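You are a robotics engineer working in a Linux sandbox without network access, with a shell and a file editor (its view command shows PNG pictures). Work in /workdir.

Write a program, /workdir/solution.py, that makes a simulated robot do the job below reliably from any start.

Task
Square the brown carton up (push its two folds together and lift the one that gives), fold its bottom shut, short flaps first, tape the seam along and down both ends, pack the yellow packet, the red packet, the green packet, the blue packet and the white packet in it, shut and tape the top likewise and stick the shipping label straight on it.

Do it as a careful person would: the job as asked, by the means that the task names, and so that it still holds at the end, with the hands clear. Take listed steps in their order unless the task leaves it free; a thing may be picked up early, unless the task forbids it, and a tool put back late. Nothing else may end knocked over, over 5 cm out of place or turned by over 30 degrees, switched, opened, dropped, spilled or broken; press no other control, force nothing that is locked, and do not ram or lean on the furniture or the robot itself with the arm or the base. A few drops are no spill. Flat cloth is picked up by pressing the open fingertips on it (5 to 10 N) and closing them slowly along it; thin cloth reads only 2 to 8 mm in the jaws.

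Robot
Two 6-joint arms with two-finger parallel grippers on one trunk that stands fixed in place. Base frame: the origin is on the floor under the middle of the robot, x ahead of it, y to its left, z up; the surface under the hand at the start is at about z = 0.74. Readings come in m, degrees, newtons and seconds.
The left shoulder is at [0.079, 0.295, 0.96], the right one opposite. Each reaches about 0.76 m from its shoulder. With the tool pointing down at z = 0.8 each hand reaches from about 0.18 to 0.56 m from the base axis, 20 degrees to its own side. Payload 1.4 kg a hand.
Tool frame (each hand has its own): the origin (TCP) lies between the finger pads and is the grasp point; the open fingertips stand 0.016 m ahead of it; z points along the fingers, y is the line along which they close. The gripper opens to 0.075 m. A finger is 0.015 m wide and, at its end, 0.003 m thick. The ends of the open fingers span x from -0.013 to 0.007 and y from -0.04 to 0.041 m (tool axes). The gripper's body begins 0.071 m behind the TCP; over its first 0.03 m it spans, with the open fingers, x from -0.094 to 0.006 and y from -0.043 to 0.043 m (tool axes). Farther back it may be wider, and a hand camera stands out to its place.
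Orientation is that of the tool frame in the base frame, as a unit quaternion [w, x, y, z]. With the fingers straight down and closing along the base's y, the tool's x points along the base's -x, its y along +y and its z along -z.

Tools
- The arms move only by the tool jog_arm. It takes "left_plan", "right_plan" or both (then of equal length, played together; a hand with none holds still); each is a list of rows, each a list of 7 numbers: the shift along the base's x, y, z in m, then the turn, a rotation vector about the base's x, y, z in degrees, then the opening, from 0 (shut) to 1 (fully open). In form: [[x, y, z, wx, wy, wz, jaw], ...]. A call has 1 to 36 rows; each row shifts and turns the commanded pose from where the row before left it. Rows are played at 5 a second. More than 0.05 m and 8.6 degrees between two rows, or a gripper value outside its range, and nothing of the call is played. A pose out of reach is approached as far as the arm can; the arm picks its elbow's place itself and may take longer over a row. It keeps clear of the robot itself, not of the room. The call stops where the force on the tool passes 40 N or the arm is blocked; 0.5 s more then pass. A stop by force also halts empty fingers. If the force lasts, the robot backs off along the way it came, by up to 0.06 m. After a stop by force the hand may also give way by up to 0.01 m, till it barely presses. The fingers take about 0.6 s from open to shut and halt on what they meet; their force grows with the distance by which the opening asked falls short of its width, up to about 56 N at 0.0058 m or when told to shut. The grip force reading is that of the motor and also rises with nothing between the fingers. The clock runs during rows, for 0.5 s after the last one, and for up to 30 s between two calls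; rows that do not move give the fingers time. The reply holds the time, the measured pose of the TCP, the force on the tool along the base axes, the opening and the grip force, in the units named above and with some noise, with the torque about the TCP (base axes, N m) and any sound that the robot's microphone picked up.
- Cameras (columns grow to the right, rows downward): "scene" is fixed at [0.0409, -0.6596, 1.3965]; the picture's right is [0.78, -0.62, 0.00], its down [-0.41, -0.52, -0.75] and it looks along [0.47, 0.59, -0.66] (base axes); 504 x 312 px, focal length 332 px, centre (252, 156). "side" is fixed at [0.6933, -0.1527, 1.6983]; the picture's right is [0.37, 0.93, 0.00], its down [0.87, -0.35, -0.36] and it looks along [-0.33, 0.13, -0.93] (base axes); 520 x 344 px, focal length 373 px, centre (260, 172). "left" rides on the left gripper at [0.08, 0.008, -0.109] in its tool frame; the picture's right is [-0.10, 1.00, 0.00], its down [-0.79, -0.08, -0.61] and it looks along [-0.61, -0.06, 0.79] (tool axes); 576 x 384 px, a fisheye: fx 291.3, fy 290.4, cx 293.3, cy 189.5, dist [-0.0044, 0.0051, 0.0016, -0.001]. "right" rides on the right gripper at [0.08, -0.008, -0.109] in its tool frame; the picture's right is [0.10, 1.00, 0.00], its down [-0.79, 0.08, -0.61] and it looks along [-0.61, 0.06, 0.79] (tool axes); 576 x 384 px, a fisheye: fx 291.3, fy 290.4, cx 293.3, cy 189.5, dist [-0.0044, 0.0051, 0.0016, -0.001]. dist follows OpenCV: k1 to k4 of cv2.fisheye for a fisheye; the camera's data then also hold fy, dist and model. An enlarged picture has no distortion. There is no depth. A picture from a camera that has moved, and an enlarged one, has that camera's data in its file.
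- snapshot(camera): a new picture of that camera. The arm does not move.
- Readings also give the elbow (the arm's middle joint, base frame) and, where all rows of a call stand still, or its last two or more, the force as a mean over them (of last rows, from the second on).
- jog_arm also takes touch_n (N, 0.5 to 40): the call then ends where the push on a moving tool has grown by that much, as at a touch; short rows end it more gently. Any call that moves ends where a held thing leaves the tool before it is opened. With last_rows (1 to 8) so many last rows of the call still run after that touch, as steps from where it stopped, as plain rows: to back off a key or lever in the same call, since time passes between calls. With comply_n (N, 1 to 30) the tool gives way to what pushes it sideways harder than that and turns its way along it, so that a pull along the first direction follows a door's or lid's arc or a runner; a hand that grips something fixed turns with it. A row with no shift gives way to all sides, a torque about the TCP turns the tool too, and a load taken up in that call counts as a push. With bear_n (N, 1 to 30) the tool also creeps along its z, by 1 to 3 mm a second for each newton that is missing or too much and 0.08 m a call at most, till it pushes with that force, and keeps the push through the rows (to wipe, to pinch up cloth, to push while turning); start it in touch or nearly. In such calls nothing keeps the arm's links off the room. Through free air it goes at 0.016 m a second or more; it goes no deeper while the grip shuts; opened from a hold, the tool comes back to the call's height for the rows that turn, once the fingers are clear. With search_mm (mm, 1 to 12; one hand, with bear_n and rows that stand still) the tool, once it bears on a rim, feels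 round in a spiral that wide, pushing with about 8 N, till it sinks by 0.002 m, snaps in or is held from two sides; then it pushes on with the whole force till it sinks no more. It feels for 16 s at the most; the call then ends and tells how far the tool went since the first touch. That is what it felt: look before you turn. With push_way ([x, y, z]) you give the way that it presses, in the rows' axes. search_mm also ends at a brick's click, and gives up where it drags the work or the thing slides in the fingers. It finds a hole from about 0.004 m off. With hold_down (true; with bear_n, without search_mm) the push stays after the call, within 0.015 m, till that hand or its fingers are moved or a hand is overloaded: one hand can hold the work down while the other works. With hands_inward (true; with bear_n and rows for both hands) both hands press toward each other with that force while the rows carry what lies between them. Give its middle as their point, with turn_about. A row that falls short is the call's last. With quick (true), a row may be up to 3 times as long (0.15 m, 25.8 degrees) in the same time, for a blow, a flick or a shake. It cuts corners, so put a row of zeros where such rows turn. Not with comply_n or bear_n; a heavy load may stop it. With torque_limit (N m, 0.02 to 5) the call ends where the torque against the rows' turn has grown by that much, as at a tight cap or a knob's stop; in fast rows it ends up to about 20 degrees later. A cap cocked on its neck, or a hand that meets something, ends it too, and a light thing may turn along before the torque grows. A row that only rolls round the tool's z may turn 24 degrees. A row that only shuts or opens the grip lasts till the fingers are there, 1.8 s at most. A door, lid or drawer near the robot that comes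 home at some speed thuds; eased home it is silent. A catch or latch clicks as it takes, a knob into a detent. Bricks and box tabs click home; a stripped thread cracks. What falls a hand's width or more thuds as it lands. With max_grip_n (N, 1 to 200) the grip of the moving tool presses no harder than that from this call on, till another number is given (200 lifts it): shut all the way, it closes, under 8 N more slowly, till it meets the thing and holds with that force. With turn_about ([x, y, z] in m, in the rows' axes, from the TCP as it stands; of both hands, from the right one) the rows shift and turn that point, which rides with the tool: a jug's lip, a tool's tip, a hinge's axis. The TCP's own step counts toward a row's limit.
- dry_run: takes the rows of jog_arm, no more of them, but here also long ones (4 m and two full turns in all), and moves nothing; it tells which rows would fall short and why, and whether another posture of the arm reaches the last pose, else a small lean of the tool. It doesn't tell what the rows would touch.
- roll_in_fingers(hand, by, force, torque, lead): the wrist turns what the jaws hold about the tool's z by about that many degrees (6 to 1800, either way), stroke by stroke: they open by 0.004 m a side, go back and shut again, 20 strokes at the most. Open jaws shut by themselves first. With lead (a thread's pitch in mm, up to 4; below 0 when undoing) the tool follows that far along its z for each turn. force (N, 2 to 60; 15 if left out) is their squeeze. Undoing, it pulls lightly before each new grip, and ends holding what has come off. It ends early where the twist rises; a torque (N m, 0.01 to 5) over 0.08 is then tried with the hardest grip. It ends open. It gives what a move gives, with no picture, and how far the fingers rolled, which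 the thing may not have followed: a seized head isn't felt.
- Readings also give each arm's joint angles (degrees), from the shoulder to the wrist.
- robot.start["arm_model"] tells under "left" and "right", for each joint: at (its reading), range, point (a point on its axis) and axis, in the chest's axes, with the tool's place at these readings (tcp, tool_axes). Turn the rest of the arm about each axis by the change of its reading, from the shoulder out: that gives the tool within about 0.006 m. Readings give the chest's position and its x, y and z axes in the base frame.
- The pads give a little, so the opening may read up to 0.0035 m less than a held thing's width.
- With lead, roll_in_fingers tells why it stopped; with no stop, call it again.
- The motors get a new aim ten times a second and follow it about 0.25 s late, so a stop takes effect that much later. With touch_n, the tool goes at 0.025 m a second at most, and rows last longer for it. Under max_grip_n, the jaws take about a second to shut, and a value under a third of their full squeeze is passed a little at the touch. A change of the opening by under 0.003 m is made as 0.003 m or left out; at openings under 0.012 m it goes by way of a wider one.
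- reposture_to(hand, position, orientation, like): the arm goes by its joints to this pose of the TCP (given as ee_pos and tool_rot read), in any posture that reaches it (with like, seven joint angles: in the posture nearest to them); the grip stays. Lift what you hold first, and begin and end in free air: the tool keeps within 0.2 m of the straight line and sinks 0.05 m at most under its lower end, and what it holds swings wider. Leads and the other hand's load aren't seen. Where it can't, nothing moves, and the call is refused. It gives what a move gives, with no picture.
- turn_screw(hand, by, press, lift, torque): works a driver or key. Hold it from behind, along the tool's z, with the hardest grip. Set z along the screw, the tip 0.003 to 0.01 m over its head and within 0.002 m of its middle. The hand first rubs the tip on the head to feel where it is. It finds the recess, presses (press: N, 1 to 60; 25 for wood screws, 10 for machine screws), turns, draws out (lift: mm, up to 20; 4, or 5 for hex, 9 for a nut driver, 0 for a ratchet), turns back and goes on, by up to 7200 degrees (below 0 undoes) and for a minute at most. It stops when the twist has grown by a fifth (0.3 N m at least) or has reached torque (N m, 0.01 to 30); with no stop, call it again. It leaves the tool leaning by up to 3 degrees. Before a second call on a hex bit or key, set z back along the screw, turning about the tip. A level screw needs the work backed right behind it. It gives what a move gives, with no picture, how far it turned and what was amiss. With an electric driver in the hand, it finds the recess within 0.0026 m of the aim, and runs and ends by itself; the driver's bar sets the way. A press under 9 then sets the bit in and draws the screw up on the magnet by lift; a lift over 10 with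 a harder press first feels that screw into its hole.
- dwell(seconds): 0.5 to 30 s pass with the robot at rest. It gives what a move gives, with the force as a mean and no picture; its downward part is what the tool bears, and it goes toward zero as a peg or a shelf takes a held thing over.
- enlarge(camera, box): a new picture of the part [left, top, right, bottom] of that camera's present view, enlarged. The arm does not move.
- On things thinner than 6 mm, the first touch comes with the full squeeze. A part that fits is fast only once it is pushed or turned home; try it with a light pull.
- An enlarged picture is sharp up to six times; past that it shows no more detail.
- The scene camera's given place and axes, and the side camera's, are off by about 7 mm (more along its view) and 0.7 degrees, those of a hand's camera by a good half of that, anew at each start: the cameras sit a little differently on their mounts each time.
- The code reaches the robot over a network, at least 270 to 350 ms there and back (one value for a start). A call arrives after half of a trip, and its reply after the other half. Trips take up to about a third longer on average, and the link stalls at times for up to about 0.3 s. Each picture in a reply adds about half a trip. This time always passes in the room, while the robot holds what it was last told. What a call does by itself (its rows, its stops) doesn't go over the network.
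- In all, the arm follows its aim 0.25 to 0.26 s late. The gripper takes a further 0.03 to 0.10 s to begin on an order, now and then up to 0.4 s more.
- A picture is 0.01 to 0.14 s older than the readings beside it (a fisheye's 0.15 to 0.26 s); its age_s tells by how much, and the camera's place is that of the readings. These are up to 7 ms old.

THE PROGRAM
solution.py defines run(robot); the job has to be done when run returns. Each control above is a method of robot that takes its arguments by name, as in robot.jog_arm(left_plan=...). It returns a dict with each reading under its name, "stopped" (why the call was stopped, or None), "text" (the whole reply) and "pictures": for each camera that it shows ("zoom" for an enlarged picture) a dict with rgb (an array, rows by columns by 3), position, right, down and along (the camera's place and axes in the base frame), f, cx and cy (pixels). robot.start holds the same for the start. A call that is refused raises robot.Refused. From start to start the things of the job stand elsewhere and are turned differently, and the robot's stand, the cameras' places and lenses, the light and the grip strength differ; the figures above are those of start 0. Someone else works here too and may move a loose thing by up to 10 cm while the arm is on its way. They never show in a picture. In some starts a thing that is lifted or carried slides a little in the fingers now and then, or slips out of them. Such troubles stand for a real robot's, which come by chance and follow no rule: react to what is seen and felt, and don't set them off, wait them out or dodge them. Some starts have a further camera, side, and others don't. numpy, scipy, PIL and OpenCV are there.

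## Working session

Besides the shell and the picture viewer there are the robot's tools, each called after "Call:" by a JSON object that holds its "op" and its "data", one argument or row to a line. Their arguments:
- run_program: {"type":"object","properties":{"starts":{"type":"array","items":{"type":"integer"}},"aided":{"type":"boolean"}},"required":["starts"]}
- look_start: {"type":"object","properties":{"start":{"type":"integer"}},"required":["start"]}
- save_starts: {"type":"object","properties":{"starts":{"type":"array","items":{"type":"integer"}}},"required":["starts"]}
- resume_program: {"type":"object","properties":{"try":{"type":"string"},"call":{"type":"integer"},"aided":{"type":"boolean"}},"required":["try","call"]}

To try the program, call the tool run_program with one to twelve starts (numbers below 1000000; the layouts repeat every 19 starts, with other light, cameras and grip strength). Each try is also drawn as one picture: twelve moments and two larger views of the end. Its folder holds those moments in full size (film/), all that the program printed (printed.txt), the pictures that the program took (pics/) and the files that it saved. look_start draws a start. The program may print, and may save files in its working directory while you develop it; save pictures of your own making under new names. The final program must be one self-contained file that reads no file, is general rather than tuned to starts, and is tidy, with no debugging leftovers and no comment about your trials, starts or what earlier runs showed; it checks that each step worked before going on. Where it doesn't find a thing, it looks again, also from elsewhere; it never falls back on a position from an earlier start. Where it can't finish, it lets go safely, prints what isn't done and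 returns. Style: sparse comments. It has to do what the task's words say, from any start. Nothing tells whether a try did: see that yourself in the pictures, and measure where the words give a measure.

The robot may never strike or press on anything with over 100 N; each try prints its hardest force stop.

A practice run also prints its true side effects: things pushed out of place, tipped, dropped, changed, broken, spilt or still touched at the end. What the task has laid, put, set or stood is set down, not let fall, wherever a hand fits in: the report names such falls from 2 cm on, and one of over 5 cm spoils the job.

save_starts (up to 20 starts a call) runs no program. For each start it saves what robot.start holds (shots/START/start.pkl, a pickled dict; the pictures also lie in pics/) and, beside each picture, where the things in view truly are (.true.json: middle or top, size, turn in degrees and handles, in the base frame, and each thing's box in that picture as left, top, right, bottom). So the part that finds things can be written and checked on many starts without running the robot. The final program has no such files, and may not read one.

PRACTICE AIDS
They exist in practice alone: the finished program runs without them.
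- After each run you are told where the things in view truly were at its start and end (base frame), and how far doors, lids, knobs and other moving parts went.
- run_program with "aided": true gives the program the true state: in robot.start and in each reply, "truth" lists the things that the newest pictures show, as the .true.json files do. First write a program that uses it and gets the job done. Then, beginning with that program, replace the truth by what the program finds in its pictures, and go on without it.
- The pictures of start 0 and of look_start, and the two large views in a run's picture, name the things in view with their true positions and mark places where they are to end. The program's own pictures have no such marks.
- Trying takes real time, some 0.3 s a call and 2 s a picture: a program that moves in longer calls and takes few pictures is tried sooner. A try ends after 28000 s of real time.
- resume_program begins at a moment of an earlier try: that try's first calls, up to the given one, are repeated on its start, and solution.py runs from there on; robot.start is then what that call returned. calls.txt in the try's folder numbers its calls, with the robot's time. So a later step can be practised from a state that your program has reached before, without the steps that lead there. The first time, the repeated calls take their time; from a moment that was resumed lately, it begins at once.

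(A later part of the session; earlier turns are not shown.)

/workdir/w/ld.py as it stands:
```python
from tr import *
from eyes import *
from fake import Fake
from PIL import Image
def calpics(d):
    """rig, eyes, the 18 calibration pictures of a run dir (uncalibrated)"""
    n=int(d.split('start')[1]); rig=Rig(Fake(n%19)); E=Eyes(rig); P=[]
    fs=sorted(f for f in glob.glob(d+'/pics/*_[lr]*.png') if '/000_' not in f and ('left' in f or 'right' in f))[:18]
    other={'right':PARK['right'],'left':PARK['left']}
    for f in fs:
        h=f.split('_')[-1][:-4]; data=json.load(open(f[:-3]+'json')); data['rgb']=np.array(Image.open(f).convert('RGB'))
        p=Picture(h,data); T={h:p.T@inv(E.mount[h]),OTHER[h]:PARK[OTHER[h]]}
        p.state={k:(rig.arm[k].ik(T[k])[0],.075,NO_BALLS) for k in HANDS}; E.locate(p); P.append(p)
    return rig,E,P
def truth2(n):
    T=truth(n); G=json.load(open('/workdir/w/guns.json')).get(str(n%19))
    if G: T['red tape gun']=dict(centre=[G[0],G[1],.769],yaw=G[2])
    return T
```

```bash
cd /workdir; cat src/carton.py
```

```text
from room import *

# ---------------------------------------------------------------- working the carton
# In the carton's frame x runs along the seam to the right, y away from the robot.

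def first_that_fits(options, ease, enough, what):
    """The first option with enough ease, else the easiest one."""
    tried = []
    for option in options:
        tried.append((ease(option), option))
        if tried[-1][0] >= enough:
            return option
    best, option = max(tried, key=lambda t: t[0], default=(-1, None))
    require(best > 1, f'there is no room to {what}')
    return option


def leaning(tilt, lean=0, camera=-Y):
    """Fingers down, tilted toward +x and leaned toward +y."""
    return rot(X, lean) @ tool(-Z + X * tan(tilt), camera)


class Squaring:
    """One hand's poses at its fold of the lying carton; s runs from the left fold toward the right one."""

    def __init__(self, h, carton, across, lean):
        self.frame = carton.at(TABLE) @ pose((-0.1325 - 0.0855 * sin(carton.shear), across, 0))
        self.left, self.lean, self.opened = h == 'left', lean, 90 - carton.shear
        self.slide = 0.012 + 0.085 * sin(max(carton.shear, 0)) ** 2

    def pose(self, s, z, tilt):
        lean = self.lean * (min(1, (80 - tilt) / 60) if self.lean > 0 else max(0, tilt - 20) / 46)
        return self.frame @ tip(vec(s, 0, z), rot(Y, -tilt) @ leaning(0, lean))

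    def beside(self, z):
        if self.left:
            return self.pose(0, z, 25)
        return self.pose(0.268 + 0.17 * cos(self.opened), z + max(0.17 * sin(self.opened) - 0.012, 0), 10 * (self.opened < 20))

    def pushing(self, up, force):
        """Both fingers lean left, to meet the lower wall at the left fold and the upper one at the right: else the carton locks."""
        if self.left:
            return Press(self.pose(0, 0, 25), self.frame[:3, 0] * 0.8 * force - Z * 4)
        return Press(self.pose(0.243 + 0.17 * cos(up), 0.001 + 0.168 * sin(up), np.interp(up, (20, 60), (10, 0))), -self.frame[:3, 0] * force)

    def bending(self, up, force=0, out=0.0):
        s, inward = np.interp(up, (60, 85), (0.008, self.slide)), self.frame[:3, :3] @ vec(1, 0, 0.3)
        if self.left:
            return Press(self.pose(s, 0.025, np.interp(up, (60, 85, 130), (30, 50, 66))), inward * force)
        foot, length = s + 0.247 + (0.007 - 0.025 * cos(up)) / sin(up), np.interp(up, (60, 90), (0.165, 0.145))
        return Press(self.pose(foot + length * cos(up) + out, length * sin(up), 0), -inward * force)

    def leaving(self):
        if self.left:
            return [self.bending(125).T, self.bending(110).T, self.pose(self.slide - 0.045, 0.06, 50)]
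        return [self.bending(100).T, self.bending(85, 0, 0.02).T, shifted(self.bending(85, 0, 0.09).T, Z * 0.03)]

    def path(self):
        work = [self.pushing(up, 0) for up in (0, 30, 60) if up > self.opened - 8] + [self.bending(up) for up in (60, 85, 100, 120, 135)]
        return [self.beside(0.07), self.beside(0), *(press.T for press in work), *self.leaving()]


def raising(carton, spot):
    """The left hand's way in to the upper flap of the lying carton, and from there till it stands on the spot."""
    start, end = apply(carton.at(TABLE), Y * carton.deep), apply(spot.at(TABLE), -Y * HALF_SHORT)
    hinge = vec(0, -carton.deep - HALF_HIGH, 0.175)
    hold = hinge + (-0.045, -0.068, 0)
    pinch = pose(hold, tool(level(30), level(120)))

    def tipped(up):
        """An open tube that is drawn to the left by its far wall, while on one edge, loses its lean toward lying flat."""
        k, aside = min(up / 75, 1), 0 if carton.floored else np.interp(up, (30, 70, 75, 85), (0, 0.032, 0.032, 0))
        return placed(*(start + k * (end - start) + aside * level(spot.yaw)), carton.yaw + k * k * (spot.yaw - carton.yaw)) @ pose(R=rot(X, -up))

    entry = tipped(0) @ about(hold, X, -12) @ pinch
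    lift = [tipped(up) @ about(hinge, X, up / 6 - 15) @ pinch for up in range(0, 91, 5)]
    return [backed(entry, 0.09), entry], lift


def clasp(carton, h, style, out=0.0, up=0.0):
    """A hand at an end wall: the left with shut fingers, the right with two points."""
    frame = carton.at(TABLE + up + (carton.deep + 0.004 if carton.standing else 0.08))
    if h == 'left':
        return frame @ tip(-X * (0.124 + out), leaning(35 - style[0], style[1], level(-90 - style[2])))
    R = leaning(style[0] - 8, style[1] / 2, -X)
    return frame @ pose(X * (0.121 + out) - R @ vec(0.006, 0, 0.016), R)


def flipping(carton, h):
    """Presses of one pad on an end wall: the way in, and the lift and swing over the far flap."""
    s, frame = SIDE[h], carton.at(0)

    def pad(point, lean, out=0.0, force=0.0):
        R, spot = leaning(-30 * s, lean), point + s * X * (HALF_LONG + out)
        T = pose(spot - 0.014 * R[:, 2] - 0.0375 * s * np.sign(R[0, 1]) * R[:, 1], R)
        return Press(frame @ T, frame[:3, :3] @ vec(-s, 0, 0.1) * force, apply(frame, spot))

    y = -0.069 - 0.004 * s
    low, high = vec(0, y, TABLE + 0.144), vec(0, y, TABLE + 0.226)
    swing = [vec(0, y + 0.212 * sin(a), TABLE + 0.002 + 0.212 * cos(a)) for a in np.linspace(5, 43, 9)]
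    return ([pad(low + (0, -0.02, 0.05), 45, 0.035), pad(low, 45, 0.02), pad(low, 45, 0.004)],
            [pad(low + k * (high - low), 45 - 20 * k, 0, 5.5) for k in np.linspace(0, 1, 11)] + [pad(p, 25, 0, 5.5) for p in swing])


def corner(carton, side, up, back=0.0):
    """The left hand at the left corner of the near (-1) or far (1) flap."""
    hinge = vec(0, side * 0.0865, -0.002)
    R = leaning(62 if side < 0 else 46, 0, -X)
    return backed(carton.rim() @ about(hinge, X, side * up) @ pose(hinge + (-0.097, 0, 0.062), R), back)


def between(a, b, s):
    return replace(a, x=a.x + s * (b.x - a.x), y=a.y + s * (b.y - a.y), yaw=a.yaw + s * (b.yaw - a.yaw))


def apart(a, b):
    return math.hypot(a.x - b.x, a.y - b.y) + 0.002 * abs(a.yaw - b.yaw)


def outline_of(carton):
    return np.vstack(carton.shape()[0][1])


class CartonWork:
    def __init__(self, rig, room):
        self.rig, self.room = rig, room

    def squaring(self, h, carton, ignore=()):
        """How easily this hand squares the carton, and the way that suits it."""
        best = -1, None
        for lean, across in itertools.product((0, 8, -8, 15, -15, 22, 30), (0.03, 0.005, -0.02)):
            way = Squaring(h, carton, across, lean)
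            best = max(best, (self.rig.ease(h, way.path(), 0, ('carton', *ignore)), way), key=lambda tried: tried[0])
            if best[0] >= 8:
                break
        return best

    def squaring_ease(self, carton, ignore=()):
        """The carton rises as it opens, so it must not reach under the robot's shelf."""
        off_shelf = 1000 * (outline_of(carton)[:, 0].min() - 0.155)
        return min(off_shelf, *(1.4 * self.squaring(h, carton, ignore)[0] for h in HANDS)) if off_shelf > 0 else -1

    def fingertips(self):
        """From the left fingertip to the right one: along the carton and up."""
        left, right = (apply(self.rig.tool(h), FINGERTIP) for h in HANDS)
        return ((right - left) @ self.room.carton.at(0)[:3, :3])[::2]

    def push_open(self, ways):
        """Pushes the folds together and lifts the right one as it gives."""
        rig, opened = self.rig, ways[0].opened
        rig.move_both([[way.beside(-0.003) for way in ways]], step=0.004, hold=1)
        require(apply(rig.tool('left'), FINGERTIP)[2] < TABLE + 0.005, 'a fingertip came down on the carton')

        def push(*stages, **options):
            rig.move_both([[way.pushing(*stage) for way in ways] for stage in stages], **options)

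        for force in (13, 17, 21) if opened < 8 else (8,):
            push((opened - 3, 0), (opened - 3, 5), (opened + 6, 6), (opened + 6, force), step=0.005, hold=2)
            push(*zip(np.linspace(opened + 9, 62, 9), np.linspace(force - 2, 4, 9)), step=0.008, hold=1)
            if norm(self.fingertips()) < 0.375:
                return
            push((30, 8), (10, 7), (1, 7), step=0.012)
        raise Trouble('the carton does not give')

    def bend_over(self, ways, start):
        """Card springs back, so the walls are pushed well past square."""
        rig, ups = self.rig, [up for up in (60, 70, 85, 100, 110, 120, 135) if up > start - 10]
        rig.move_both([[way.bending(up, 3 + up / 60) for way in ways] for up in ups], step=0.01, hold=1)
        for force in (7, 9, 11):
            if self.fingertips().sum() > 0.257:
                rig.move_both([[way.bending(135, force) for way in ways]], step=0.006, hold=1)

    def square(self):
        rig, room = self.rig, self.room
        for turn in range(5):
            front = room.carton.at(0) @ pose(-X * 0.0855 * sin(room.carton.shear))
            room.guesses = [replace(room.carton, shear=shear, **dict(zip('xy', apply(front, X * 0.0855 * sin(shear)))))
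                            for shear in (room.carton.shear, FLAT_SHEAR, 70, 45, 20, 0)]
            carton = room.see_carton(HANDS, ['shear'])
            if carton.shear < 5 + 2 * turn:
                return
            if carton.shear > 80:
                carton = self.place_for(self.squaring_ease, carton, (carton.yaw, -80, -90), 'square it')
            ways = [self.squaring(h, carton)[1] for h in HANDS]
            require(all(ways), 'there is no room to square the carton')
            rig.travel_both([way.beside(0.07) for way in ways], (0, 0))
            rig.move_both([[way.beside(0.012) for way in ways]], step=0.015)
            if ways[0].opened < 55:
                self.push_open(ways)
            self.bend_over(ways, ways[0].opened)
            rig.move_both([[way.bending(up, 1) for way in ways] for up in (120, 100, 85)], step=0.014)
            self.bend_over(ways, 95)
            rig.move_both(list(zip(*(way.leaving() for way in ways))), step=0.012)
            x, y, _ = apply(ways[0].frame, X * (ways[0].slide + 0.14) - Y * 0.03)
            room.put_carton(replace(carton, x=x, y=y, shear=0))
        raise Trouble('the carton does not stay square')

    def room_round(self, carton, ignore=()):
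        """Ease for the room that the carton has from things and from the table's edge."""
        points = outline_of(carton)
        return 500 * min(carton.x - self.room.edge - 0.06, *(box.distance(points).min() for box in self.rig.boxes(('carton', *ignore))))

    def clasping(self, h, course):
        styles = [(tilt, lean, twist) for twist in (0, 25, 50) for lean in (0, 12, 24) for tilt in (0, 8, 16, 24)]
        return first_that_fits(styles, lambda style: self.rig.ease(
            h, [clasp(course[0], h, style, 0.034, 0.05)] + [clasp(c, h, style) for c in course], STROKE * (h == 'right'), ['carton']),
            6, 'slide the carton')

    def drag(self, course):
        """Two fingertips on the flat carton take it along."""
        rig = self.rig

        def both(carton, z=0.0, force=0):
            tips = {h: carton.at(TABLE + 0.008 + z) @ tip(vec(SIDE[h] * 0.11, 0.03, 0), leaning(-20 * SIDE[h])) for h in HANDS}
            return [Press(rig.arm[h].nearest(tips[h], keep=8), -Z * force) for h in HANDS]

        rig.travel_both([press.T for press in both(course[0], 0.05)], (0, 0))
        rig.move_both([both(course[0], 0.012), both(course[0], 0, 7)], step=0.008, hold=1)
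        self.room.put_carton(course[-1])
        rig.move_both([both(carton, 0, 7) for carton in course], step=0.01, hold=1)
        rig.move_both([both(course[-1], 0.005), both(course[-1], 0.05)], step=0.015)

    def slide(self, course):
        rig, carton, target = self.rig, course[0], course[-1]
        style = {h: self.clasping(h, course) for h in HANDS}

        def both(c, *more):
            return [clasp(c, h, style[h], *more) for h in HANDS]

        rig.travel_both(both(carton, 0.034, 0.05), (0, STROKE))
        rig.move_both([both(carton, 0.029), both(carton, 0.014)])
        rig.move_both([both(carton)], step=0.008)
        self.room.put_carton(target)
        rig.move_both([both(c) for c in course], step=0.015, hold=1)
        rig.move_both([both(target, 0.029), both(target, 0.034, 0.04)], step=0.02)

    def best_place(self, ease, wish, yaws, what, ignore=()):
        """A place with ample ease(carton), as near to the wish as can be, or the present one if none is much better."""
        carton = self.room.carton
        places = [replace(carton, x=x, y=y, yaw=yaw) for x, y, yaw in grid(np.arange(0.33, 0.5, 0.015), np.arange(-0.28, -0.09, 0.02), yaws)]
        places.sort(key=lambda c: apart(c, wish))

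        def worth(place):
            if place is carton:
                return 2 * ease(carton) - 1
            room = self.room_round(place, ignore)
            return min(room, ease(place)) if room > 1 else -1

        return first_that_fits([carton] + places[:300], worth, 10, what)

    def place_for(self, ease, wish, yaws, what):
        """Slides the carton to the best place, if need be."""
        for turn in range(4):
            carton = self.room.carton
            target = carton if ease(carton) > max(5 - 2 * turn, 1) else self.best_place(ease, wish, yaws, what)
            if target is carton:
                return carton
            (self.drag if carton.shear > 80 else self.slide)([between(carton, target, s) for s in np.linspace(0, 1, 12)])
            self.room.see_carton()
        raise Trouble(f'the carton is in no place to {what}')

    def stand_up(self, spot):
        rig, room = self.rig, self.room

        def ease(carton):
            if apart(carton, replace(spot, yaw=carton.yaw)) > 0.14:
                return -1
            entry, lift = raising(carton, spot)
            return rig.ease('left', entry + lift[::3], 0.04, ['carton'])

        for _ in range(4):
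            if room.carton.standing:
                return
            carton = self.place_for(ease, room.carton, range(-100, -49, 10), 'stand it up')
            entry, lift = raising(carton, spot)
            rig.park('right')
            rig.travel('left', entry[0], 0.042)
            rig.move('left', entry[1], step=0.015)
            room.guesses = [replace(carton, x=spot.x, y=spot.y, yaw=spot.yaw, standing=True)]
            room.guesses += [between(carton, spot, s) for s in (0, 0.5, 1)]
            if rig.grip('left', 0, 25, hold=6) > 0.0012:
                rig.move('left', lift, step=0.015, hold=1)
                room.put_carton(room.guesses[0])
            rig.grip('left', 0.034, hold=4)
            T = rig.tool('left')
            rig.move('left', rig.arm['left'].nearest(shifted(backed(T, 0.04), Z * 0.05 * room.carton.standing)), step=0.012)
            room.see_carton(HANDS, ['shear'] * (not carton.floored))
        raise Trouble('the carton does not stand')

    def squeeze(self, along):
        """How far the carton keeps the two hands from where they are sent."""
        return sum(SIDE[h] * (self.rig.read(h) - self.rig.sent[h])[:3, 3] @ along for h in HANDS)

    def swing_over(self, carton):
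        """Lifts the carton by its near corners, so that it swings round, and lays it down; True if it stayed in the hands."""
        rig, along = self.rig, carton.at(0)[:3, 0]
        way_in, swing = (list(zip(*part)) for part in zip(*(flipping(carton, h) for h in HANDS)))
        rig.travel_both([press.T for press in way_in[0]], (STROKE, STROKE))
        rig.move_both(way_in[1:], step=0.012)
        for first, last in ((0, 1), (1, 7), (7, 11), (11, 15), (15, 20)):
            rig.move_both(swing[first:last], step=0.012 if first else 0.006, turn=4, hold=1)
            held = self.squeeze(along) > 0.016
            if not held:
                break
        rig.move_both([[shifted(press.T, SIDE[h] * along * out + Z * up) for h, press in zip(HANDS, swing[last - 1])]
                       for out, up in ((0.004, 0), (0.025, 0.005), (0.035, 0.06 * (last > 15)))], step=0.012)
        return held

    def flip(self, wish):
        """Lays the carton over, away from the robot, so that its open end faces the robot."""
        rig, room = self.rig, self.room

        def laid(carton, beyond=0.08):
            x, y, _ = apply(carton.at(0), Y * beyond)
            return Carton(x, y, carton.yaw, floored=True)

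        def ease(carton):
            if abs(carton.yaw + 78) > 16:
                return -1
            return min(self.room_round(laid(carton)) + 2, *(rig.ease(h, sum(flipping(carton, h), [])[::2], STROKE, ['carton']) for h in HANDS))

        for _ in range(4):
            if room.carton.floored:
                return
            carton = self.place_for(ease, wish, (-70, -75, -80), 'turn it over')
            room.guesses = [laid(carton, beyond) for beyond in (0, -0.09, -0.045, 0.04, 0.08)] + [carton]
            if self.swing_over(carton):
                room.guesses = [laid(carton)]
            rig.things['carton'] = [box for guess in room.guesses for box in guess.boxes()]
            room.see_carton()
        raise Trouble('the carton does not turn over')

    def finger(self, h, a, w, z, tilt, lean, camera=-X):
        T = self.room.carton.rim() @ tip(vec(a, w, z - 0.002), leaning(tilt, lean, camera))
        return self.rig.arm[h].nearest(T, keep=7)

    def corner(self, *where):
        return corner(self.room.carton, *where)

    def ease(self, carton):
        return self.rig.ease('left', [corner(carton, *where) for where in ((-1, 0), (-1, 60, 0.055), (-1, 75), (1, 74))], 0.04, ['carton'])

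    def fold_ends(self):
        """Both hands push the short flaps well past level. If one flap holds out, the carton slides."""
        rig, carton = self.rig, self.room.carton

        def at(h, a, z, tilt):
            return self.finger(h, SIDE[h] * a, -0.025, z, -SIDE[h] * tilt, 15 * (h == 'right'), -Y)

        def both(*where):
            return [at(h, *where) for h in HANDS]

        def bending(h, up):
            force = carton.rim()[:3, :3] @ vec(-SIDE[h] * cos(up), 0, -sin(up)) * up / 28
            return Press(at(h, 0.126 - 0.056 * sin(up), 0.056 * cos(up), 30 - up / 8), force)

        rig.travel_both(both(0.165, 0.07, 25), (0, 0))
        rig.move_both([both(0.143, 0.063, 30), *([bending(h, up) for h in HANDS] for up in np.linspace(0, 118, 9))], step=0.01)
        rig.move_both([both(0.075, 0.03, 20), both(0.09, 0.11, 25)], step=0.02)
        self.room.put_carton(replace(carton, ends=60, shear=0))
        slid = apply(inv(carton.at(0)), self.room.see_carton().at(0)[:3, 3])[0]
        require(abs(slid) < 0.02, 'the carton slid away from the fingers')

    def pinch_corner(self, side, up):
        rig = self.rig
        rig.move('left', [self.corner(side, up, 0.02), self.corner(side, up)], step=0.015)
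        require(rig.grip('left', 0, 15, hold=5) > 0.0012, 'the fingers missed the flap')

    def holder(self, a, w, z, tilt=35, lean=25):
        return self.finger('right', a, w, z, -tilt, lean)

    def folds_to(self, *ups):
        """Takes the near flap along; False if it jams."""
        self.rig.move('left', [self.corner(-1, up) for up in ups], turn=5, hold=1)
        return self.rig.tool('left')[2, 3] - self.corner(-1, ups[-1])[2, 3] < 0.011

    def fold_near(self):
        """The left hand folds the near flap; it jams on a short flap that the right hand isn't keeping down."""
        rig, start, holder = self.rig, self.room.carton.near, self.holder
        rig.travel_both((self.corner(-1, start, 0.07), holder(0.03, 0, 0.12, 25, 30)), (0.042, 0))
        rig.move('right', [holder(-0.07, 0.03, 0.11, 30, 30), holder(-0.07, 0.04, 0.04), holder(-0.062, 0.04, 0.015),
                           holder(-0.06, 0.04, -0.012)], step=0.015)
        self.pinch_corner(-1, start)
        require(self.folds_to(*np.linspace(start, 43, 4)), 'the near flap jams')
        rig.move('right', holder(-0.04, 0.046, 0.014, 27, 14), step=0.015)
        for a, *slant in ((0.06, 2, 8), (-0.052, 25, 12)):
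            rig.move('right', [holder(a, 0.04, z, *slant) for z in (0.03, -0.012)], step=0.02)
            jammed = not self.folds_to(60, 75)
            if jammed:
                rig.move('left', self.corner(-1, 60), turn=5)
            rig.move('right', holder(a, 0.04, 0.045, *slant))
            if not jammed:
                break
        else:
            raise Trouble('the near flap jams')
        rig.move('right', [holder(0.075, -0.035, 0.055, 15, 20), holder(0.075, -0.035, 0.024, 15, 20)], step=0.02)
        rig.move('left', self.corner(-1, 66), 0.036, hold=2)
        rig.move('left', self.corner(-1, 60, 0.055))

    def press_near(self):
        rig, flat = self.rig, self.holder(0.075, -0.036, 0.004, 15, 20)
        rig.move('right', [flat, Press(flat, -Z * 8)], step=0.01, hold=1)
        self.room.put_carton(replace(self.room.carton, near=90, ends=90))
        require(self.height('right') < 0.012, 'the near flap does not go down')

    def fold_far(self):
        rig, start = self.rig, self.room.carton.far
        rig.travel('left', self.corner(1, start, 0.07), 0.042)
        self.pinch_corner(1, start)
        rig.move('left', [self.corner(1, up) for up in (*np.linspace(start, 74, 6), 58, 41)], turn=5)
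        rig.grip('left', 0.042)
        rig.move('left', self.corner(1, 41, 0.06))
        self.room.put_carton(replace(self.room.carton, far=38))

    def height(self, h, point=FINGERTIP):
        return apply(inv(self.room.carton.rim()) @ self.rig.tool(h), point)[..., 2]

    def hold_flaps(self):
        """One open finger of the left hand takes the far flap down, the other takes over the near one."""
        rig, room, jaw = self.rig, self.room, 0.055
        arc = [self.finger('left', -0.085, 0.087 - jaw / 2 - 0.06 * sin(up), 0.005 + 0.06 * cos(up), 28, 0) for up in (20, 35, 50, 70, 90)]
        rig.travel('left', shifted(arc[0], Z * 0.03), jaw)
        rig.move('left', arc + [Press(arc[-1], -Z * 16)], step=0.01, hold=1)
        room.put_carton(replace(room.carton, far=90))
        rig.move('right', [self.holder(0.085, -0.036, 0.03, 15, 20), self.holder(0.1, -0.03, 0.07, 15, 20)])
        require(self.height('left', FINGERTIP + np.outer((-1, 1), Y * jaw / 2)).max() < 0.011, 'the flaps are not flat under the fingers')

    def fold_flaps(self):
        """Ends with the left hand keeping the flaps shut."""
        rig, room = self.rig, self.room
        if room.carton.near < 20:
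            self.fold_ends()
        if room.carton.far < 20 and room.carton.near < 46:
            self.fold_near()
        else:
            arc = [self.holder(0.075, 0.055 * sin(up) - 0.0865, 0.055 * cos(up), 15, 20) for up in (10, 30, 50, 70)]
            rig.travel('right', shifted(arc[0], Z * 0.04), 0)
            rig.move('right', arc, step=0.012)
        self.press_near()
        room.see_carton(['left'])
        if room.carton.far < 30:
            self.fold_far()
        self.hold_flaps()
        room.see_carton(['right', 'right'])
```

```bash
cd /workdir; cat src/room.py; cat w/real.py
```

```text
from sight import *

# ---------------------------------------------------------------- the room

UNEXPLORED = [Box(pose((0.65, 0, TABLE)), (1, 2, 0.2)), Box(pose((0.8, 0, 0.9)), (0.44, 2, 0.6))]
RESTING = (PACKET, PACKET[[0, 2, 1]], PACKET[[1, 2, 0]])
FEEDER_IN_LABEL = pose((0, 0.026, -0.0375))
GOOD = 0.5


def step_in(profile, first, last):
    """The index from first to last at which a profile rises most."""
    return max(range(max(first, 3), min(last, len(profile) - 3)), key=lambda k: sum(profile[k:k + 3]) - sum(profile[k - 3:k]))


def shift_between(A, B):
    return norm((A - B)[:3, 3]) + 0.001 * abs(wrap(heading(A[:, 0]) - heading(B[:, 0]), 180))


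def outline(box):
    return [apply(box.T, p) for p in block(2 * box.half + 0.01)]


class Room:
    """What stands where, as far as it has been seen."""

    def __init__(self, rig):
        self.rig, self.eyes = rig, Eyes(rig)
        self.rng = np.random.default_rng(1)
        self.where, self.size, self.carton = {}, {colour: PACKET for colour in COLOURS}, None
        self.guesses, self.views, self.missing = [], [], set()
        self.edge = self.right_edge = self.wood = None
        rig.things['unexplored'] = UNEXPLORED

    def parts(self, name, T):
        if name == 'gun':
            return [Box(T @ pose(middle), size) for middle, size in GUN_BOXES]
        if name == 'label':
            return [Box(T @ FEEDER_IN_LABEL, FEEDER), Box(T, (*LABEL, 0.002))]
        return [Box(T, self.size[name])]

    def put(self, name, T):
        self.where[name], self.rig.things[name] = T, self.parts(name, T)

    def put_carton(self, carton):
        self.carton, self.rig.things['carton'] = carton, carton.boxes()

    def tour(self, spread=0):
        """Pictures of the whole table by both hands."""
        pictures = []
        for h in HANDS:
            self.rig.park(OTHER[h])
            for q in LOOKING_POSTURES + self.rng.uniform(-spread, spread, LOOKING_POSTURES.shape):
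                self.rig.travel(h, q, STROKE, hold=2)
                pictures.append(self.eyes.take(h))
        return pictures

    def viewpoint(self, h, points, earlier=(), ignore=(), rise=(40, 88)):
        """A posture from which the camera has a free view of the points, unlike the earlier ones."""
        rig, arm, n, between = self.rig, self.rig.arm[h], 3000, self.rng.uniform
        middle = points.mean(0)
        radius = norm(points - middle).max()
        turn, up, tilt, roll = np.radians([between(0, 360, n), between(*rise, n), between(10, 26, n), between(0, 360, n)])
        way = np.stack([np.cos(turn) * np.cos(up), np.sin(turn) * np.cos(up), np.sin(up)], -1)
        sight = np.stack([-np.sin(tilt), between(-0.25, 0.25, n), np.cos(tilt)], -1)
        R = tool(-way, np.stack([np.cos(roll), np.sin(roll), 0 * roll], -1)) @ np.swapaxes(tool(sight, X), 1, 2)
        eye = middle + way * (between(0.2, 0.33, (n, 1)) + 0.7 * radius)
        q, margin = arm.ik(pose(eye - R @ self.eyes.mount[h][:3, 3], R))
        keep = (margin > 6) & (np.abs(q[:, 4] - 90) < 65)
        q, eye, way, R = q[keep], eye[keep], way[keep], R[keep] @ self.eyes.mount[h][:3, :3]
        seen = self.eyes.bare[h].shows((points - eye[:, None]) @ R)
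        cost = norm((q - rig.joints(h)) * (1.5, 1.5, 1, 0.7, 0.7, 0.5)) / 500 + 0.5 * norm(eye - middle)
        for picture in earlier:
            cost += 2 * np.maximum(way @ unit(picture.T[:3, 3] - middle) - 0.7, 0)
        best = np.argsort(cost - seen.mean(1))[:150]
        best = best[rig.clearance(h, q[best], jaw=STROKE) > 0.025][:40]
        require(len(best), f'the {h} hand finds no place to look from')
        rays = points[:, None] + (eye[best, None, None] - points[:, None]) * np.linspace(0.05, 0.95, 16)[:, None]
        rays = np.pad(rays, ((0, 0),) * 3 + ((0, 1),), constant_values=0.008)
        other = rig.arm[OTHER[h]].balls(rig.joints(OTHER[h]))
        clear = (gap(rays, other) > 0) & (box_gap(rays, rig.boxes(('unexplored', *ignore))) > 0)
        return q[best[np.argmin(cost[best] - (seen[best] & clear).mean(1))]]

    def look(self, hands, points, **how):
        pictures = []
        for h in hands:
            self.rig.travel(h, self.viewpoint(h, points, pictures, **how), STROKE, hold=1)
            pictures.append(self.eyes.take(h))
            self.rig.idle.add(h)
        return pictures

    def clutter(self, but=()):
        """Polygons that may look like card."""
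        boxes = [box for name, boxes in self.rig.things.items() if name not in ('carton', 'unexplored', *but) for box in boxes]
        return [traced(rectangle(0.1, 1.2, self.wood - 0.005, 1, TABLE), 10)] + [p for box in boxes for p in outline(box)]

    def survey(self, pictures):
        table, card = (fused(pictures, kind, TABLE) for kind in ('table', 'card'))
        row, column = (lambda x: round((x - SEARCH_CORNER[0]) / SEARCH_RES)), (lambda y: round((y - SEARCH_CORNER[1]) / SEARCH_RES))
        top = np.maximum(table, card)
        near = step_in(top[:, column(-0.5):column(0.3)].mean(1), row(0.1), row(0.36))
        wood = step_in((card - table)[near + 3:near + 110].mean(0), column(0.1), column(0.5))
        right = step_in(top[near + 3:near + 70].mean(0), wood - 235, wood - 215)
        self.edge = SEARCH_CORNER[0] + near * SEARCH_RES
        self.right_edge, self.wood = SEARCH_CORNER[1] + vec(right, wood) * SEARCH_RES
        x, y, yaw = grid(self.edge + np.arange(0.36, 0.6, 0.012), self.wood - np.arange(0.25, 0.72, 0.015), range(-15, 16, 3)).T
        sheet = leaflet_among(pictures, placed(x, y, TABLE, yaw)) @ LEAFLET_SLOPE
        self.rig.things['leaflet'] = [Box(sheet @ pose((0.15, 0, -0.045)), (0.32, 0.44, 0.1))]
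        for name in ('gun', 'label', 'green', 'blue', 'red', 'yellow', 'white'):
            if not self.pick_out(name, pictures):
                self.hunt(name)
        x, y, yaw = search(pictures, FLAT_SHAPE, TABLE, range(-175, 0, 5), 1, lambda x, y: y < self.wood - 0.15)[0]
        self.put_carton(Carton(x, y, yaw, shear=FLAT_SHEAR))
        self.fit_carton(best_views(pictures, self.carton.shape(), 5), [self.carton])
        del self.rig.things['unexplored']

    def forms(self, name, tumbled):
        """(shape, height of its origin, size) for the ways in which a thing may lie."""
        if name in COLOURS:
            return ([(packet_shape(name, size), TABLE + size[2] / 2, size) for size in RESTING] if tumbled
                    else [(packet_shape(name), TABLE + PACKET[2] / 2, PACKET)])
        return [(GUN_SHAPE, TABLE + 0.029, None) if name == 'gun' else (LABEL_SHAPE, TABLE + FEEDER[2], None)]

    def on_flat(self, x, y):
        flat = self.carton
        return flat is not None and flat.shear > 80 and bool((np.abs(apply(inv(flat.at(0)), (x, y, 0))[:2]) < (0.2, 0.13)).all())

    def pick_out(self, name, pictures, near=None, tumbled=False):
        """Finds a thing in pictures, anywhere or where it was; True if it is there."""
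        others = self.rig.boxes((name, 'carton', 'unexplored', *self.missing))
        yaws = range(-140, -39, 10) if name == 'label' else range(0, 360, 10)

        def vacant(x, y):
            free = [box.distance(np.stack([x, y, 0 * x + TABLE + 0.02], -1)) > 0.012 for box in others] + [x > self.edge]
            if tumbled and name in self.where:
                free.append(np.hypot(x - self.where[name][0, 3], y - self.where[name][1, 3]) < 0.28)
            return np.all(free, 0)

        results = []
        for shape, z, size in self.forms(name, tumbled):
            for start in search(pictures, shape, z, yaws, 3, vacant) if near is None else [vec(*near[:2, 3], heading(near[:, 0]))]:
                def place(v):
                    return placed(v[0], v[1], z + 0.01 * (name in COLOURS and self.on_flat(*start[:2])), v[2])

                views = best_views(pictures, moved(shape, place(start)), 4)
                if len(views) > tumbled:
                    v, quality = fit(views, lambda v: moved(shape, place(v)), start, (0.006, 0.006, 4))
                    if (near is not None or vacant(*v[:2])) and (size is None or colour_of(views, place(v), size) == name):
                        results.append((quality, place(v), size))
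                        if quality > 0.7:
                            break
        quality, T, size = max(results, key=lambda r: r[0], default=(0, None, None))
        if quality < GOOD:
            return False
        self.size[name] = size
        self.put(name, T)
        self.missing.discard(name)
        return True

    def again(self, name, pictures):
        """Finds a thing that has been seen before."""
        return any(self.pick_out(name, pictures, near, tumbled) for tumbled in (False, True)[:1 + (name in COLOURS)]
                   for near in (self.where[name], None))

    def check(self, h, name):
        """Makes sure of a thing's place with this hand's camera, from where it is or else from better places."""
        picture, before = self.eyes.take(h), self.where[name]
        if self.pick_out(name, [picture], before) and shift_between(before, self.where[name]) < 0.02:
            return True
        self.put(name, before)
        if not self.again(name, [picture] + self.look([h, h], circle(before[:3, 3], 0.12, 8), ignore=[name])):
            self.lose(name, before[:3, 3])
            raise Trouble(f'the {name} is not where it was')
        return False

    def lose(self, name, near):
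        self.where[name] = placed(*near[:2], TABLE, 0)
        self.rig.things[name] = [Box(self.where[name], (0.2, 0.2, 0.12))]
        self.missing.add(name)

    def hunt(self, name):
        """Looks for a thing round its last place and then all over the table."""
        places = [vec(self.edge + x, y, TABLE) for y in (0.2, -0.05, -0.4) for x in (0.13, 0.37)]
        if name in self.where:
            places = [self.where[name][:3, 3]] + sorted(places, key=lambda p: norm(p - self.where[name][:3, 3]))
        for place in places:
            h = 'left' if place[1] > -0.1 else 'right'
            self.rig.park(OTHER[h])
            pictures = self.look([h, h], circle(place, 0.12, 8), ignore=[name])
            if any(self.pick_out(name, pictures, None, tumbled) for tumbled in (False, True)[:1 + (name in COLOURS)]):
                return
        raise Trouble(f'the {name} is nowhere to be seen')

    def fit_carton(self, pictures, guesses, free=(), reach=0.0):
        """Fits the best of the guesses, tried within reach of where they stand; True if that matches."""
        names, clutter = ('x', 'y', 'yaw', *free), self.clutter()
        windows = [Window(p, guesses[0].shape(), reach + 0.1, clutter) for p in pictures]
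        span = np.arange(-reach, reach + 0.001, 0.03)
        guesses = [replace(c, x=c.x + dx, y=c.y + dy) for c in guesses for dx, dy in grid(span, span)]
        guess = max(guesses, key=lambda c: sum(w.score(shape) for shape in [c.shape()] for w in windows))

        def carton_at(v):
            carton = replace(guess, **dict(zip(names, map(float, v))))
            return replace(carton, shear=FLAT_SHEAR if carton.shear > 80 else max(carton.shear, -45))

        v, quality = fit(pictures, lambda v: carton_at(v).shape(), [getattr(guess, name) for name in names],
                         (0.012, 0.012, 4) + (8,) * len(free), clutter)
        if quality > GOOD:
            self.put_carton(carton_at(v))
        return quality > GOOD

    def see_carton(self, hands=HANDS, free=()):
        guesses, self.views, reach = self.guesses or [self.carton], [], 0
        for _ in range(3):
            self.views += self.look(hands, guesses[0].plates()[[0, 1, 3, 4, 6, 7, 9, 10], 2:].reshape(-1, 3), ignore=['carton'])
            if not self.fit_carton(self.views, guesses, free, reach):
                reach += 0.12
            elif min(math.hypot(c.x - self.carton.x, c.y - self.carton.y) for c in guesses) > 0.05:
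                guesses, reach = [self.carton] + guesses, 0
            else:
                if any(c.floored and not c.standing for c in guesses):
                    self.tell_way_up()
                self.guesses = []
                return self.carton
        raise Trouble('the carton is not as expected')

    def on_top(self, kind, z, across):
        """How much of a band along the carton's top shows this kind of surface in the last views."""
        points = apply(self.carton.at(z), grid(np.linspace(-0.11, 0.11, 23), np.linspace(-across, across, 5), [0]))
        seen = votes(self.views, kind, points)
        return (seen > 0).sum() / max((seen != 0).sum(), 1)

    def tell_way_up(self):
        """With one end shut the outline is much the same every way up, but the top is taped, plain or open."""
        seen = self.carton
        if self.on_top('tape', TABLE + 0.189, 0.01) > 0.4:
            carton = Carton(seen.x, seen.y, seen.yaw, standing=True, near=90, far=90, ends=90)
        else:
            carton = Carton(seen.x, seen.y, seen.yaw, standing=self.on_top('lit', TABLE + 0.18, 0.05) < 0.55, floored=True)
        if carton != seen and not self.fit_carton(self.views, [carton]):
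            self.put_carton(carton)
"""dev harness: runs the job's steps on the simulator, logs belief against truth, saves states for resume"""
from hz import *
import job as jobm, room as roomm, traceback
from job import *
S=os.getcwd().split('start')[-1]
PARTS=lambda J:dict(job=J,rig=J.rig,room=J.room,eyes=J.room.eyes,carton=J.carton,packets=J.packets,tape=J.tape,label=J.label)
REFS=('robot','rig','room','eyes','packets','tape','label')
def dump(J): return {k:{a:b for a,b in o.__dict__.items() if a not in REFS and a!='views' and not(k=='job' and a=='carton') and not callable(b)} for k,o in PARTS(J).items()}
def restore(J,D):
    for k,o in PARTS(J).items(): o.__dict__.update(D[k])
def fresh(r,since=8): return {k:t for k,t in r.truth.items() if t['at']>=r.time-since}
def cartonerr(r,c,since=8):
    T=fresh(r,since); P=c.plates().mean(1)[::3]; d=[]; s=''
    for k,t in T.items():
        if k=='brown carton' or (k.startswith('brown carton') and k.endswith('wall')):
            e=P-vec(*t['centre']); d.append(e[norm(e).argmin()])
    if d: s+='err%s'%(1000*np.mean(d,0)).round().astype(int)
    if 'brown carton' in T: s+=' dyaw%.1f tilt%s'%(wrap(c.yaw-T['brown carton']['yaw'],180),T['brown carton'].get('tilt'))
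    return s+' '+' '.join('%s=%d'%(k[13:].replace(' flap','').replace(' bottom','B').replace(' top','T').replace(' wall','W').replace('ight','').replace('eft','').replace('ront','').replace('ack',''),round(t['now'])) for k,t in sorted(T.items()) if k.startswith('brown carton ') and 'now' in t and abs(t['now'])>2)
def cs(c): return '(%.3f %.3f %.0f sh%.0f %s%s e%.0f n%.0f f%.0f)'%(c.x,c.y,c.yaw,c.shear,'S' if c.standing else 'L','F' if c.floored else '',c.ends,c.near,c.far)
NAMES={'gun':'red tape gun','label':'shipping label',**{c:c+' packet' for c in COLOURS}}
def thingerr(r,name,T,since=8):
    t=fresh(r,since).get(NAMES[name])
    return 'err%s dyaw%.1f'%((1000*(T[:3,3]-vec(*t['centre']))).round().astype(int),wrap(heading(T[:,0])-t['yaw'],180))+(' tilt%s'%t['tilt'] if t.get('tilt') else '') if t else 'no truth'
def overlay(p,shape):
    im=p.rgb.copy(); im[p.hidden]=im[p.hidden]//2
    for _,polys in shape:
        for q in polys: cv2.polylines(im,[np.rint(np.clip(p.project(q),-3000,3000)*16).astype(np.int32)],True,(0,255,0),1,cv2.LINE_AA,4)
    return im[...,::-1]
def bare(pics):
    import copy; out=[copy.copy(p) for p in pics]
    for p in out: p.colours=None
    return out
def spy(J,r):
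    R=J.room; fc=R.fit_carton; po=R.pick_out
    if not hasattr(roomm,'fit0'): roomm.fit0=roomm.fit
    def rfit(*a,**k): v=roomm.fit0(*a,**k); R.quality=v[1]; return v
    roomm.fit=rfit
    def fit_carton(pictures,guesses,*a,**k):
        t0=time.process_time(); ok=fc(pictures,guesses,*a,**k); c=R.carton
        print('  #%d fit %s q%.2f'%(r.n,ok,R.quality),cs(c),cartonerr(r,c,60 if len(pictures)>4 else 12),'cpu%.1f'%(time.process_time()-t0))
        cv2.imwrite('fit%d.jpg'%r.n,np.hstack([overlay(p,c.shape()) for p in pictures[-3:]]))
        pickle.dump((bare(pictures),guesses,a,k,dump(J),fresh(r,12)),open('fit%d.pkl'%r.n,'wb'))
        return ok
    def pick_out(name,pictures,*a,**k):
        ok=po(name,pictures,*a,**k)
        print('  #%d see %s %s'%(r.n,name,ok),R.where[name][:2,3].round(3) if ok else '',thingerr(r,name,R.where[name],90 if len(pictures)>4 else 8) if ok else '')
        if len(pictures)<5: pickle.dump((bare(pictures),name,a,k,dump(J),fresh(r,12)),open('see%d.pkl'%r.n,'wb'))
        return ok
    R.fit_carton,R.pick_out=fit_carton,pick_out
    import things as th
    if not hasattr(th,'fit0'): th.fit0=th.fit
    def fit(*a,**k):
        v=th.fit0(*a,**k)
        if len(a[2])==3: print('   fit3',np.round(v[0],3),'q%.2f'%v[1])
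        return v
    th.fit=fit
    ot=R.on_top
    def on_top(*a): v=ot(*a); print('   on_top',a[0],'%.2f'%v); return v
    R.on_top=on_top; R.__dict__.setdefault('views',[])
    tp=J.tape; sg=tp.sight; sk=tp.stroke
    def sight(*a):
        try: sg(*a)
        finally: d=tp.grasp@inv(TAPING); print('   sight droop %.1f'%np.degrees(-logr(d[:3,:3])[1]),'shift',(1000*(tp.grasp-TAPING)[:3,3]).round(1))
    def stroke(name,*a,**k): v=sk(name,*a,**k); roller(J,name+' ['+v+']'); return v
    tp.sight,tp.stroke=sight,stroke
def glance(r,tag):
    ims=[snap(r,c).rgb for c in r.cams]; cv2.imwrite('step_%s.jpg'%tag,np.hstack([i[:312] for i in ims])[...,::-1])
def nearstate(t):
    f=min(glob.glob('/workdir/states/%s/*.pkl'%S),key=lambda f:abs(float(f.split('/')[-1][:-4])-t)); print('state',f,t); return f
def roller(J,tag=''):
    rig=J.rig; G=inv(J.room.carton.rim())@rig.tool('right')@inv(J.tape.grasp); p=apply(G,ROLLER)*1000; F=rig.force('right')@J.room.carton.rim()[:3,:3]
    print('      roller %s a%.0f w%.0f z%.0f lean%.0f side%.0f yaw%.0f F%s tq%s o%.4f'%(tag,*p,np.degrees(np.arctan2(G[0,0],-G[2,0])),np.degrees(np.arcsin(G[2,2])),np.degrees(np.arcsin(G[0,2])),F.round(),(vec(*rig.reply['right_wrist_torque'])@J.room.carton.rim()[:3,:3]).round(2),rig.opening('right')))
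def begin(robot,limit=5400):
    r=Shim(robot,limit); os.makedirs('/workdir/states/'+S,exist_ok=True)
    if 'arm_model' in r.start and r.time<1: r.first=dict(r.start); J=Job(r); k=0
    else:
        if 'time_s' not in r.start: raise SystemExit('no time in start')
        k,r.n,r.first,D=pickle.load(open(nearstate(r.time),'rb')); r.start=r.first; J=Job(r); restore(J,D)
    r.cams=[c for c in('side','scene') if c in r.first['pictures']]
    spy(J,r); return r,J,k
def mark(r,J,k,tag=''):
    J.rig.call('dwell',seconds=.5)
    pickle.dump((k,r.n,r.first,dump(J)),open('/workdir/states/%s/%.1f.pkl'%(S,r.time),'wb')); print('== step %d %s call %d t%.0f'%(k,tag,r.n,r.time))
def go(robot,upto=99,tries=1,hook=None):
    r,J,k0=begin(robot)
    if hook: hook(r,J)
    steps=J.steps()
    for k in range(k0,min(upto+1,len(steps))):
        what,step,*a=steps[k]
        if k>k0: mark(r,J,k,what)
        ok=False
        T=tries(k) if callable(tries) else tries
        for _ in range(T):
            try: step(*a); ok=True; break
            except Trouble as e:
                print('!! TROUBLE',what,':',e,[l.name+':%d'%l.lineno for l in traceback.extract_tb(e.__traceback__)[1:]],'call',r.n); glance(r,'trouble%d'%r.n)
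                for h in HANDS: show(J.rig,h)
                if T>1:
                    try: J.recover()
                    except Trouble as e: print('!! in recover',e)
        glance(r,k)
        if J.room.carton and k>2: print('   now',cs(J.room.carton),cartonerr(r,J.room.carton,3))
        if k==0 and ok: R=J.room; print('   edge %.3f right %.3f wood %.3f leaflet'%(R.edge,R.right_edge,R.wood),J.rig.things['leaflet'][0].T[:2,3].round(2),'agree',R.eyes.agreeing.astype(int)); pickle.dump(dump(J),open('/workdir/states/survey%d.pkl'%(int(S)%19),'wb'))
        if not ok: print('STOPPED at step',k); return r,J
    mark(r,J,k+1,'end'); return r,J
def chatty(r,J,truth=True):
    p=J.rig.play
    def play(paths,*a,**k):
        try: return p(paths,*a,**k)
        finally:
            s=''
            for h in paths:
                T=J.rig.tool(h); e=(J.rig.read(h)-J.rig.sent[h])[:3,3]*1000
                s+=' %s%s e%s %.0f° F%s'%(h[0],apply(T,FINGERTIP).round(3),e.round().astype(int),angle(J.rig.read(h),J.rig.sent[h]),J.rig.force(h).round().astype(int))
            if truth and (len(paths)>1 or truth>1): snap(r,r.cams[0]); s+=' '+' '.join(x for x in cartonerr(r,J.room.carton,.1).split() if '=' in x or 'tilt' in x)
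            print('    #%d'%r.n,s)
    J.rig.play=play
```

```bash
cd /workdir/w; cat sim.py; cat t106.py; (python3 sim.py 0 1 2 3 4 5 6 7 8 9 > /tmp/s1.txt 2>&1 &) ; python3 sim.py 10 11 12 13 14 15 16 17 18 > /tmp/s2.txt 2>&1; sleep 30; cut -c1-250 /tmp/s1.txt /tmp/s2.txt
```

```text
"""kinematic rehearsal of the whole job: beliefs are truth"""
from ld import *
import job, room, carton, things, geo, rig as rigm
from job import *
def gunof(n):
    T=truth2(n)
    if 'red tape gun' in T: t=T['red tape gun']; return placed(*t['centre'],t['yaw'])
    c=T['brown carton']; p=apply(placed(*c['centre'],c['yaw']),vec(.29,0,0)); return placed(p[0]-.02,p[1]-.085,.769,4)
EDGE={4:.312,18:.316,3:.264,5:.264,10:.264,2:.216,6:.216}
def setup(n):
    f=Fake(n); J=Job(f); R=J.room; T=truth2(n); r=J.rig
    R.edge=EDGE.get(n,.16); R.put('gun',gunof(n)); R.wood={0:.3,1:.352,2:.304,3:.2,4:.296,6:.196,7:.196,8:.344,9:.3,10:.352}.get(n,round((T['shipping label']['centre'][1]+.145)/.05)*.05); R.wood=max(R.wood,.2); R.right_edge=R.wood-.9
    for c in COLOURS: t=T[c+' packet']; R.put(c,placed(*t['centre'],t['yaw']))
    t=T['shipping label']; R.put('label',placed(*t['centre'],t['yaw']))
    t=T['brown carton']; p=apply(placed(*t['centre'],t['yaw']),X*.0855); R.put_carton(Carton(p[0],p[1],t['yaw'],shear=87))
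    r.things['leaflet']=[Box(placed(max(T['white packet']['centre'][0]+.06,R.edge+.43),R.wood-.49,TABLE,0)@LEAFLET_SLOPE@pose((0.15,0,-0.045)),(0.32,0.44,0.1))]; del r.things['unexplored']
    R.again=R.pick_out=lambda *a:True; R.fit_carton=lambda p,g,*a:R.put_carton(g[0]) or True; J.tape.sight=lambda *a:None; things.fit=lambda p,f,v,s:(vec(*v),1); R.on_top=lambda k,*a:1; R.tell_way_up=lambda:None; sk=J.tape.stroke; J.tape.stroke=lambda *a,**k:sk(*a,**k)+'rip rip snap'; J.carton.squeeze=lambda a:.03; R.eyes.take=lambda h:type('P',(),dict(T=r.tool(h)@R.eyes.mount[h]))
    r.grip0=r.grip
    def grip(h,jaw,force=None,hold=3):
        if jaw==0 and force: jaw={13:.05,200:.022}.get(force,.003)
        r.grip0(h,jaw,force,hold); return jaw
    r.grip=grip
    return f,J
def wrapfits():
    f0=carton.first_that_fits
    def f1(options,ease,enough,what):
        o=f0(options,ease,enough,what); e=ease(o)
        if e<enough: LOG.append('%s %.0f'%(what[:12],e))
        return o
    carton.first_that_fits=things.first_that_fits=f1
LOG=[]
_req=carton.require
def _r(ok,msg):
    if not any(w in msg for w in ('not flat under','does not go down')): _req(ok,msg)
carton.require=things.require=_r
if __name__=='__main__':
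  import traceback; wrapfits()
  for n in map(int,sys.argv[1:]):
    f,J=setup(n); LOG.clear(); t0=time.process_time(); ts=[]
    for o,name in((J.packets,'pick'),(J.carton,'slide'),(J.carton,'drag')):
        def w(*a,g=getattr(o,name),name=name): LOG.append(a[0][0]+a[1][0].upper() if name=='pick' else name+'(%.2f %.2f %.0f)'%(a[0][-1].x,a[0][-1].y,a[0][-1].yaw)); return g(*a)
        setattr(o,name,w)
    for k,(what,step,*a) in enumerate(J.steps()[1:]):
        try: step(*a); ts.append(round(f.t)); LOG.append('|')
        except Trouble as e: print(n,'FAIL',what,':',e,[l.name+':%d'%l.lineno for l in traceback.extract_tb(e.__traceback__)[1:]]); break
    print(n,' '.join(LOG),'t',ts[-1:], 'cpu %.0f'%(time.process_time()-t0),flush=True)
from sim import *
for n in map(int,sys.argv[1:]):
    f,J=setup(n); R=J.room; r=J.rig; P=J.packets; pk=P.pick; out=[]
    def pick(h,c,g,held):
        tips=[apply(g,(x,s*.025,.016))[2] for s in(-1,1) for x in(-.003,)]
        z=g[:3,2]; out.append('%s%s p%.0f s%.0f tw%.0f a%.0f bite%.0f e%.0f'%(h[0],c[0],np.degrees(np.arccos(-held[2,2])),np.degrees(np.arcsin(g[2,1])),angle(g,held),1000*g[0,3],1000*(.017-max(tips)),r.ease(h,approach(R.where[c]@g),floor=TABLE)))
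        pk(h,c,g,held)
    P.pick=pick
    try: J.ready_gun(); J.make_room()
    except Trouble as e: out.append('FAIL %s'%e)
    t=truth2(n)['white packet']; print(n,t['centre'][:2],int(t['yaw']),' | '.join(o for o in out if o[1]=='w' or 'FAIL' in o or int(o.split('bite')[1].split()[0])<15),flush=True)
0 | lG lW | | | | | slide(0.42 -0.18 -75) | | rY | lR rR | lG rG | lB rB | lW rW | | | | | t [959] cpu 16
1 | | | slide(0.41 -0.18 -80) | | | slide(0.41 -0.18 -75) | | lY rY | lR rR | lG rG | lB rB | lW rW | | | | | t [953] cpu 14
2 | lG rW lW | | slide(0.41 -0.18 -80) | | | slide(0.42 -0.18 -75) | | lY rY | lR rR | lG rG | lB rB | lW rW | | | | | t [1000] cpu 17
3 | lY lG rW lW | | | | | slide(0.42 -0.18 -75) | | rY | rR | lG rG | lB rB | lW rW | | | | | t [987] cpu 15
4 | lY rW lW | | | slide(0.41 -0.18 -40) | | slide(0.42 -0.18 -75) | | lY rY | lR rR | lG rG | lB rB | lW rW | | | | | t [1004] cpu 14
5 | lY lG rW lW | | | | | slide(0.42 -0.18 -75) | | lY rY | rR | lG rG | lB rB | lW rW | | | | | t [1000] cpu 17
6 | lY lG rW lW | | slide(0.47 -0.28 -80) | | | slide(0.42 -0.18 -75) | | lY rY | rR | lG rG | lB rB | lW rW | | | | | t [1007] cpu 18
7 | lW | drag(0.33 -0.26 -94) | slide(0.36 -0.28 -90) | | | slide(0.41 -0.18 -80) | | lY rY | rR | rG | lB rB | lW rW | | | slide(0.35 -0.24 -40) | | t [968] cpu 25
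8 | lW | | slide(0.41 -0.18 -80) | | | slide(0.42 -0.18 -75) | | rY | lR rR | lG rG | lB rB | lW rW | | | | | t [934] cpu 17
9 | lW | | slide(0.39 -0.22 -80) | | | slide(0.41 -0.18 -75) | | rY | lR rR | lG rG | lB rB | lW rW | | | | | t [947] cpu 20
10 | lY lW | | | | | slide(0.42 -0.18 -75) | | rY | lR rR | lG rG | lB rB | lW rW | | | | | t [965] cpu 14
11 | lY rW lW | | | | | slide(0.42 -0.18 -75) | | lY rY | lR rR | lG rG | lB rB | lW rW | | | | | t [1003] cpu 17
12 | | | slide(0.39 -0.22 -80) | | | slide(0.41 -0.18 -75) | | lY rY | lR rR | lG rG | lB rB | lW rW | | | | | t [957] cpu 18
13 | lG rW lW | | slide(0.36 -0.24 -90) | | | slide(0.42 -0.18 -75) | | lY rY | lR rR | lG rG | lB rB | lW rW | | | | | t [1037] cpu 19
14 | lG rW lW | | slide(0.36 -0.24 -90) | | | slide(0.42 -0.18 -75) | | lY rY | rR | lG rG | lB rB | lW rW | | | | | t [1005] cpu 17
15 | lY lG lW | | slide(0.36 -0.28 -90) | | | slide(0.41 -0.18 -75) | | lY rY | lR rR | lG rG | lB rB | lW rW | | | slide(0.39 -0.26 -40) | | t [1028] cpu 28
16 | lG lW | drag(0.35 -0.20 -80) | slide(0.39 -0.22 -80) | | | slide(0.41 -0.18 -75) | | lY rY | lR rR | lG rG | lB rB | lW rW | | | | | t [1013] cpu 24
17 move the tap 1 | lG lW | | slide(0.41 -0.18 -80) | | | slide(0.42 -0.16 -75) | | rY | lR rR | lG rG | lB rB | lW rW | | | | | t [1008] cpu 19
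18 | lY lG rW lW | | slide(0.45 -0.28 -90) | slide(0.41 -0.18 -40) | | slide(0.42 -0.18 -75) | | rY | lR rR | lG rG | lB rB | lW rW | | | | | t [1040] cpu 16
```

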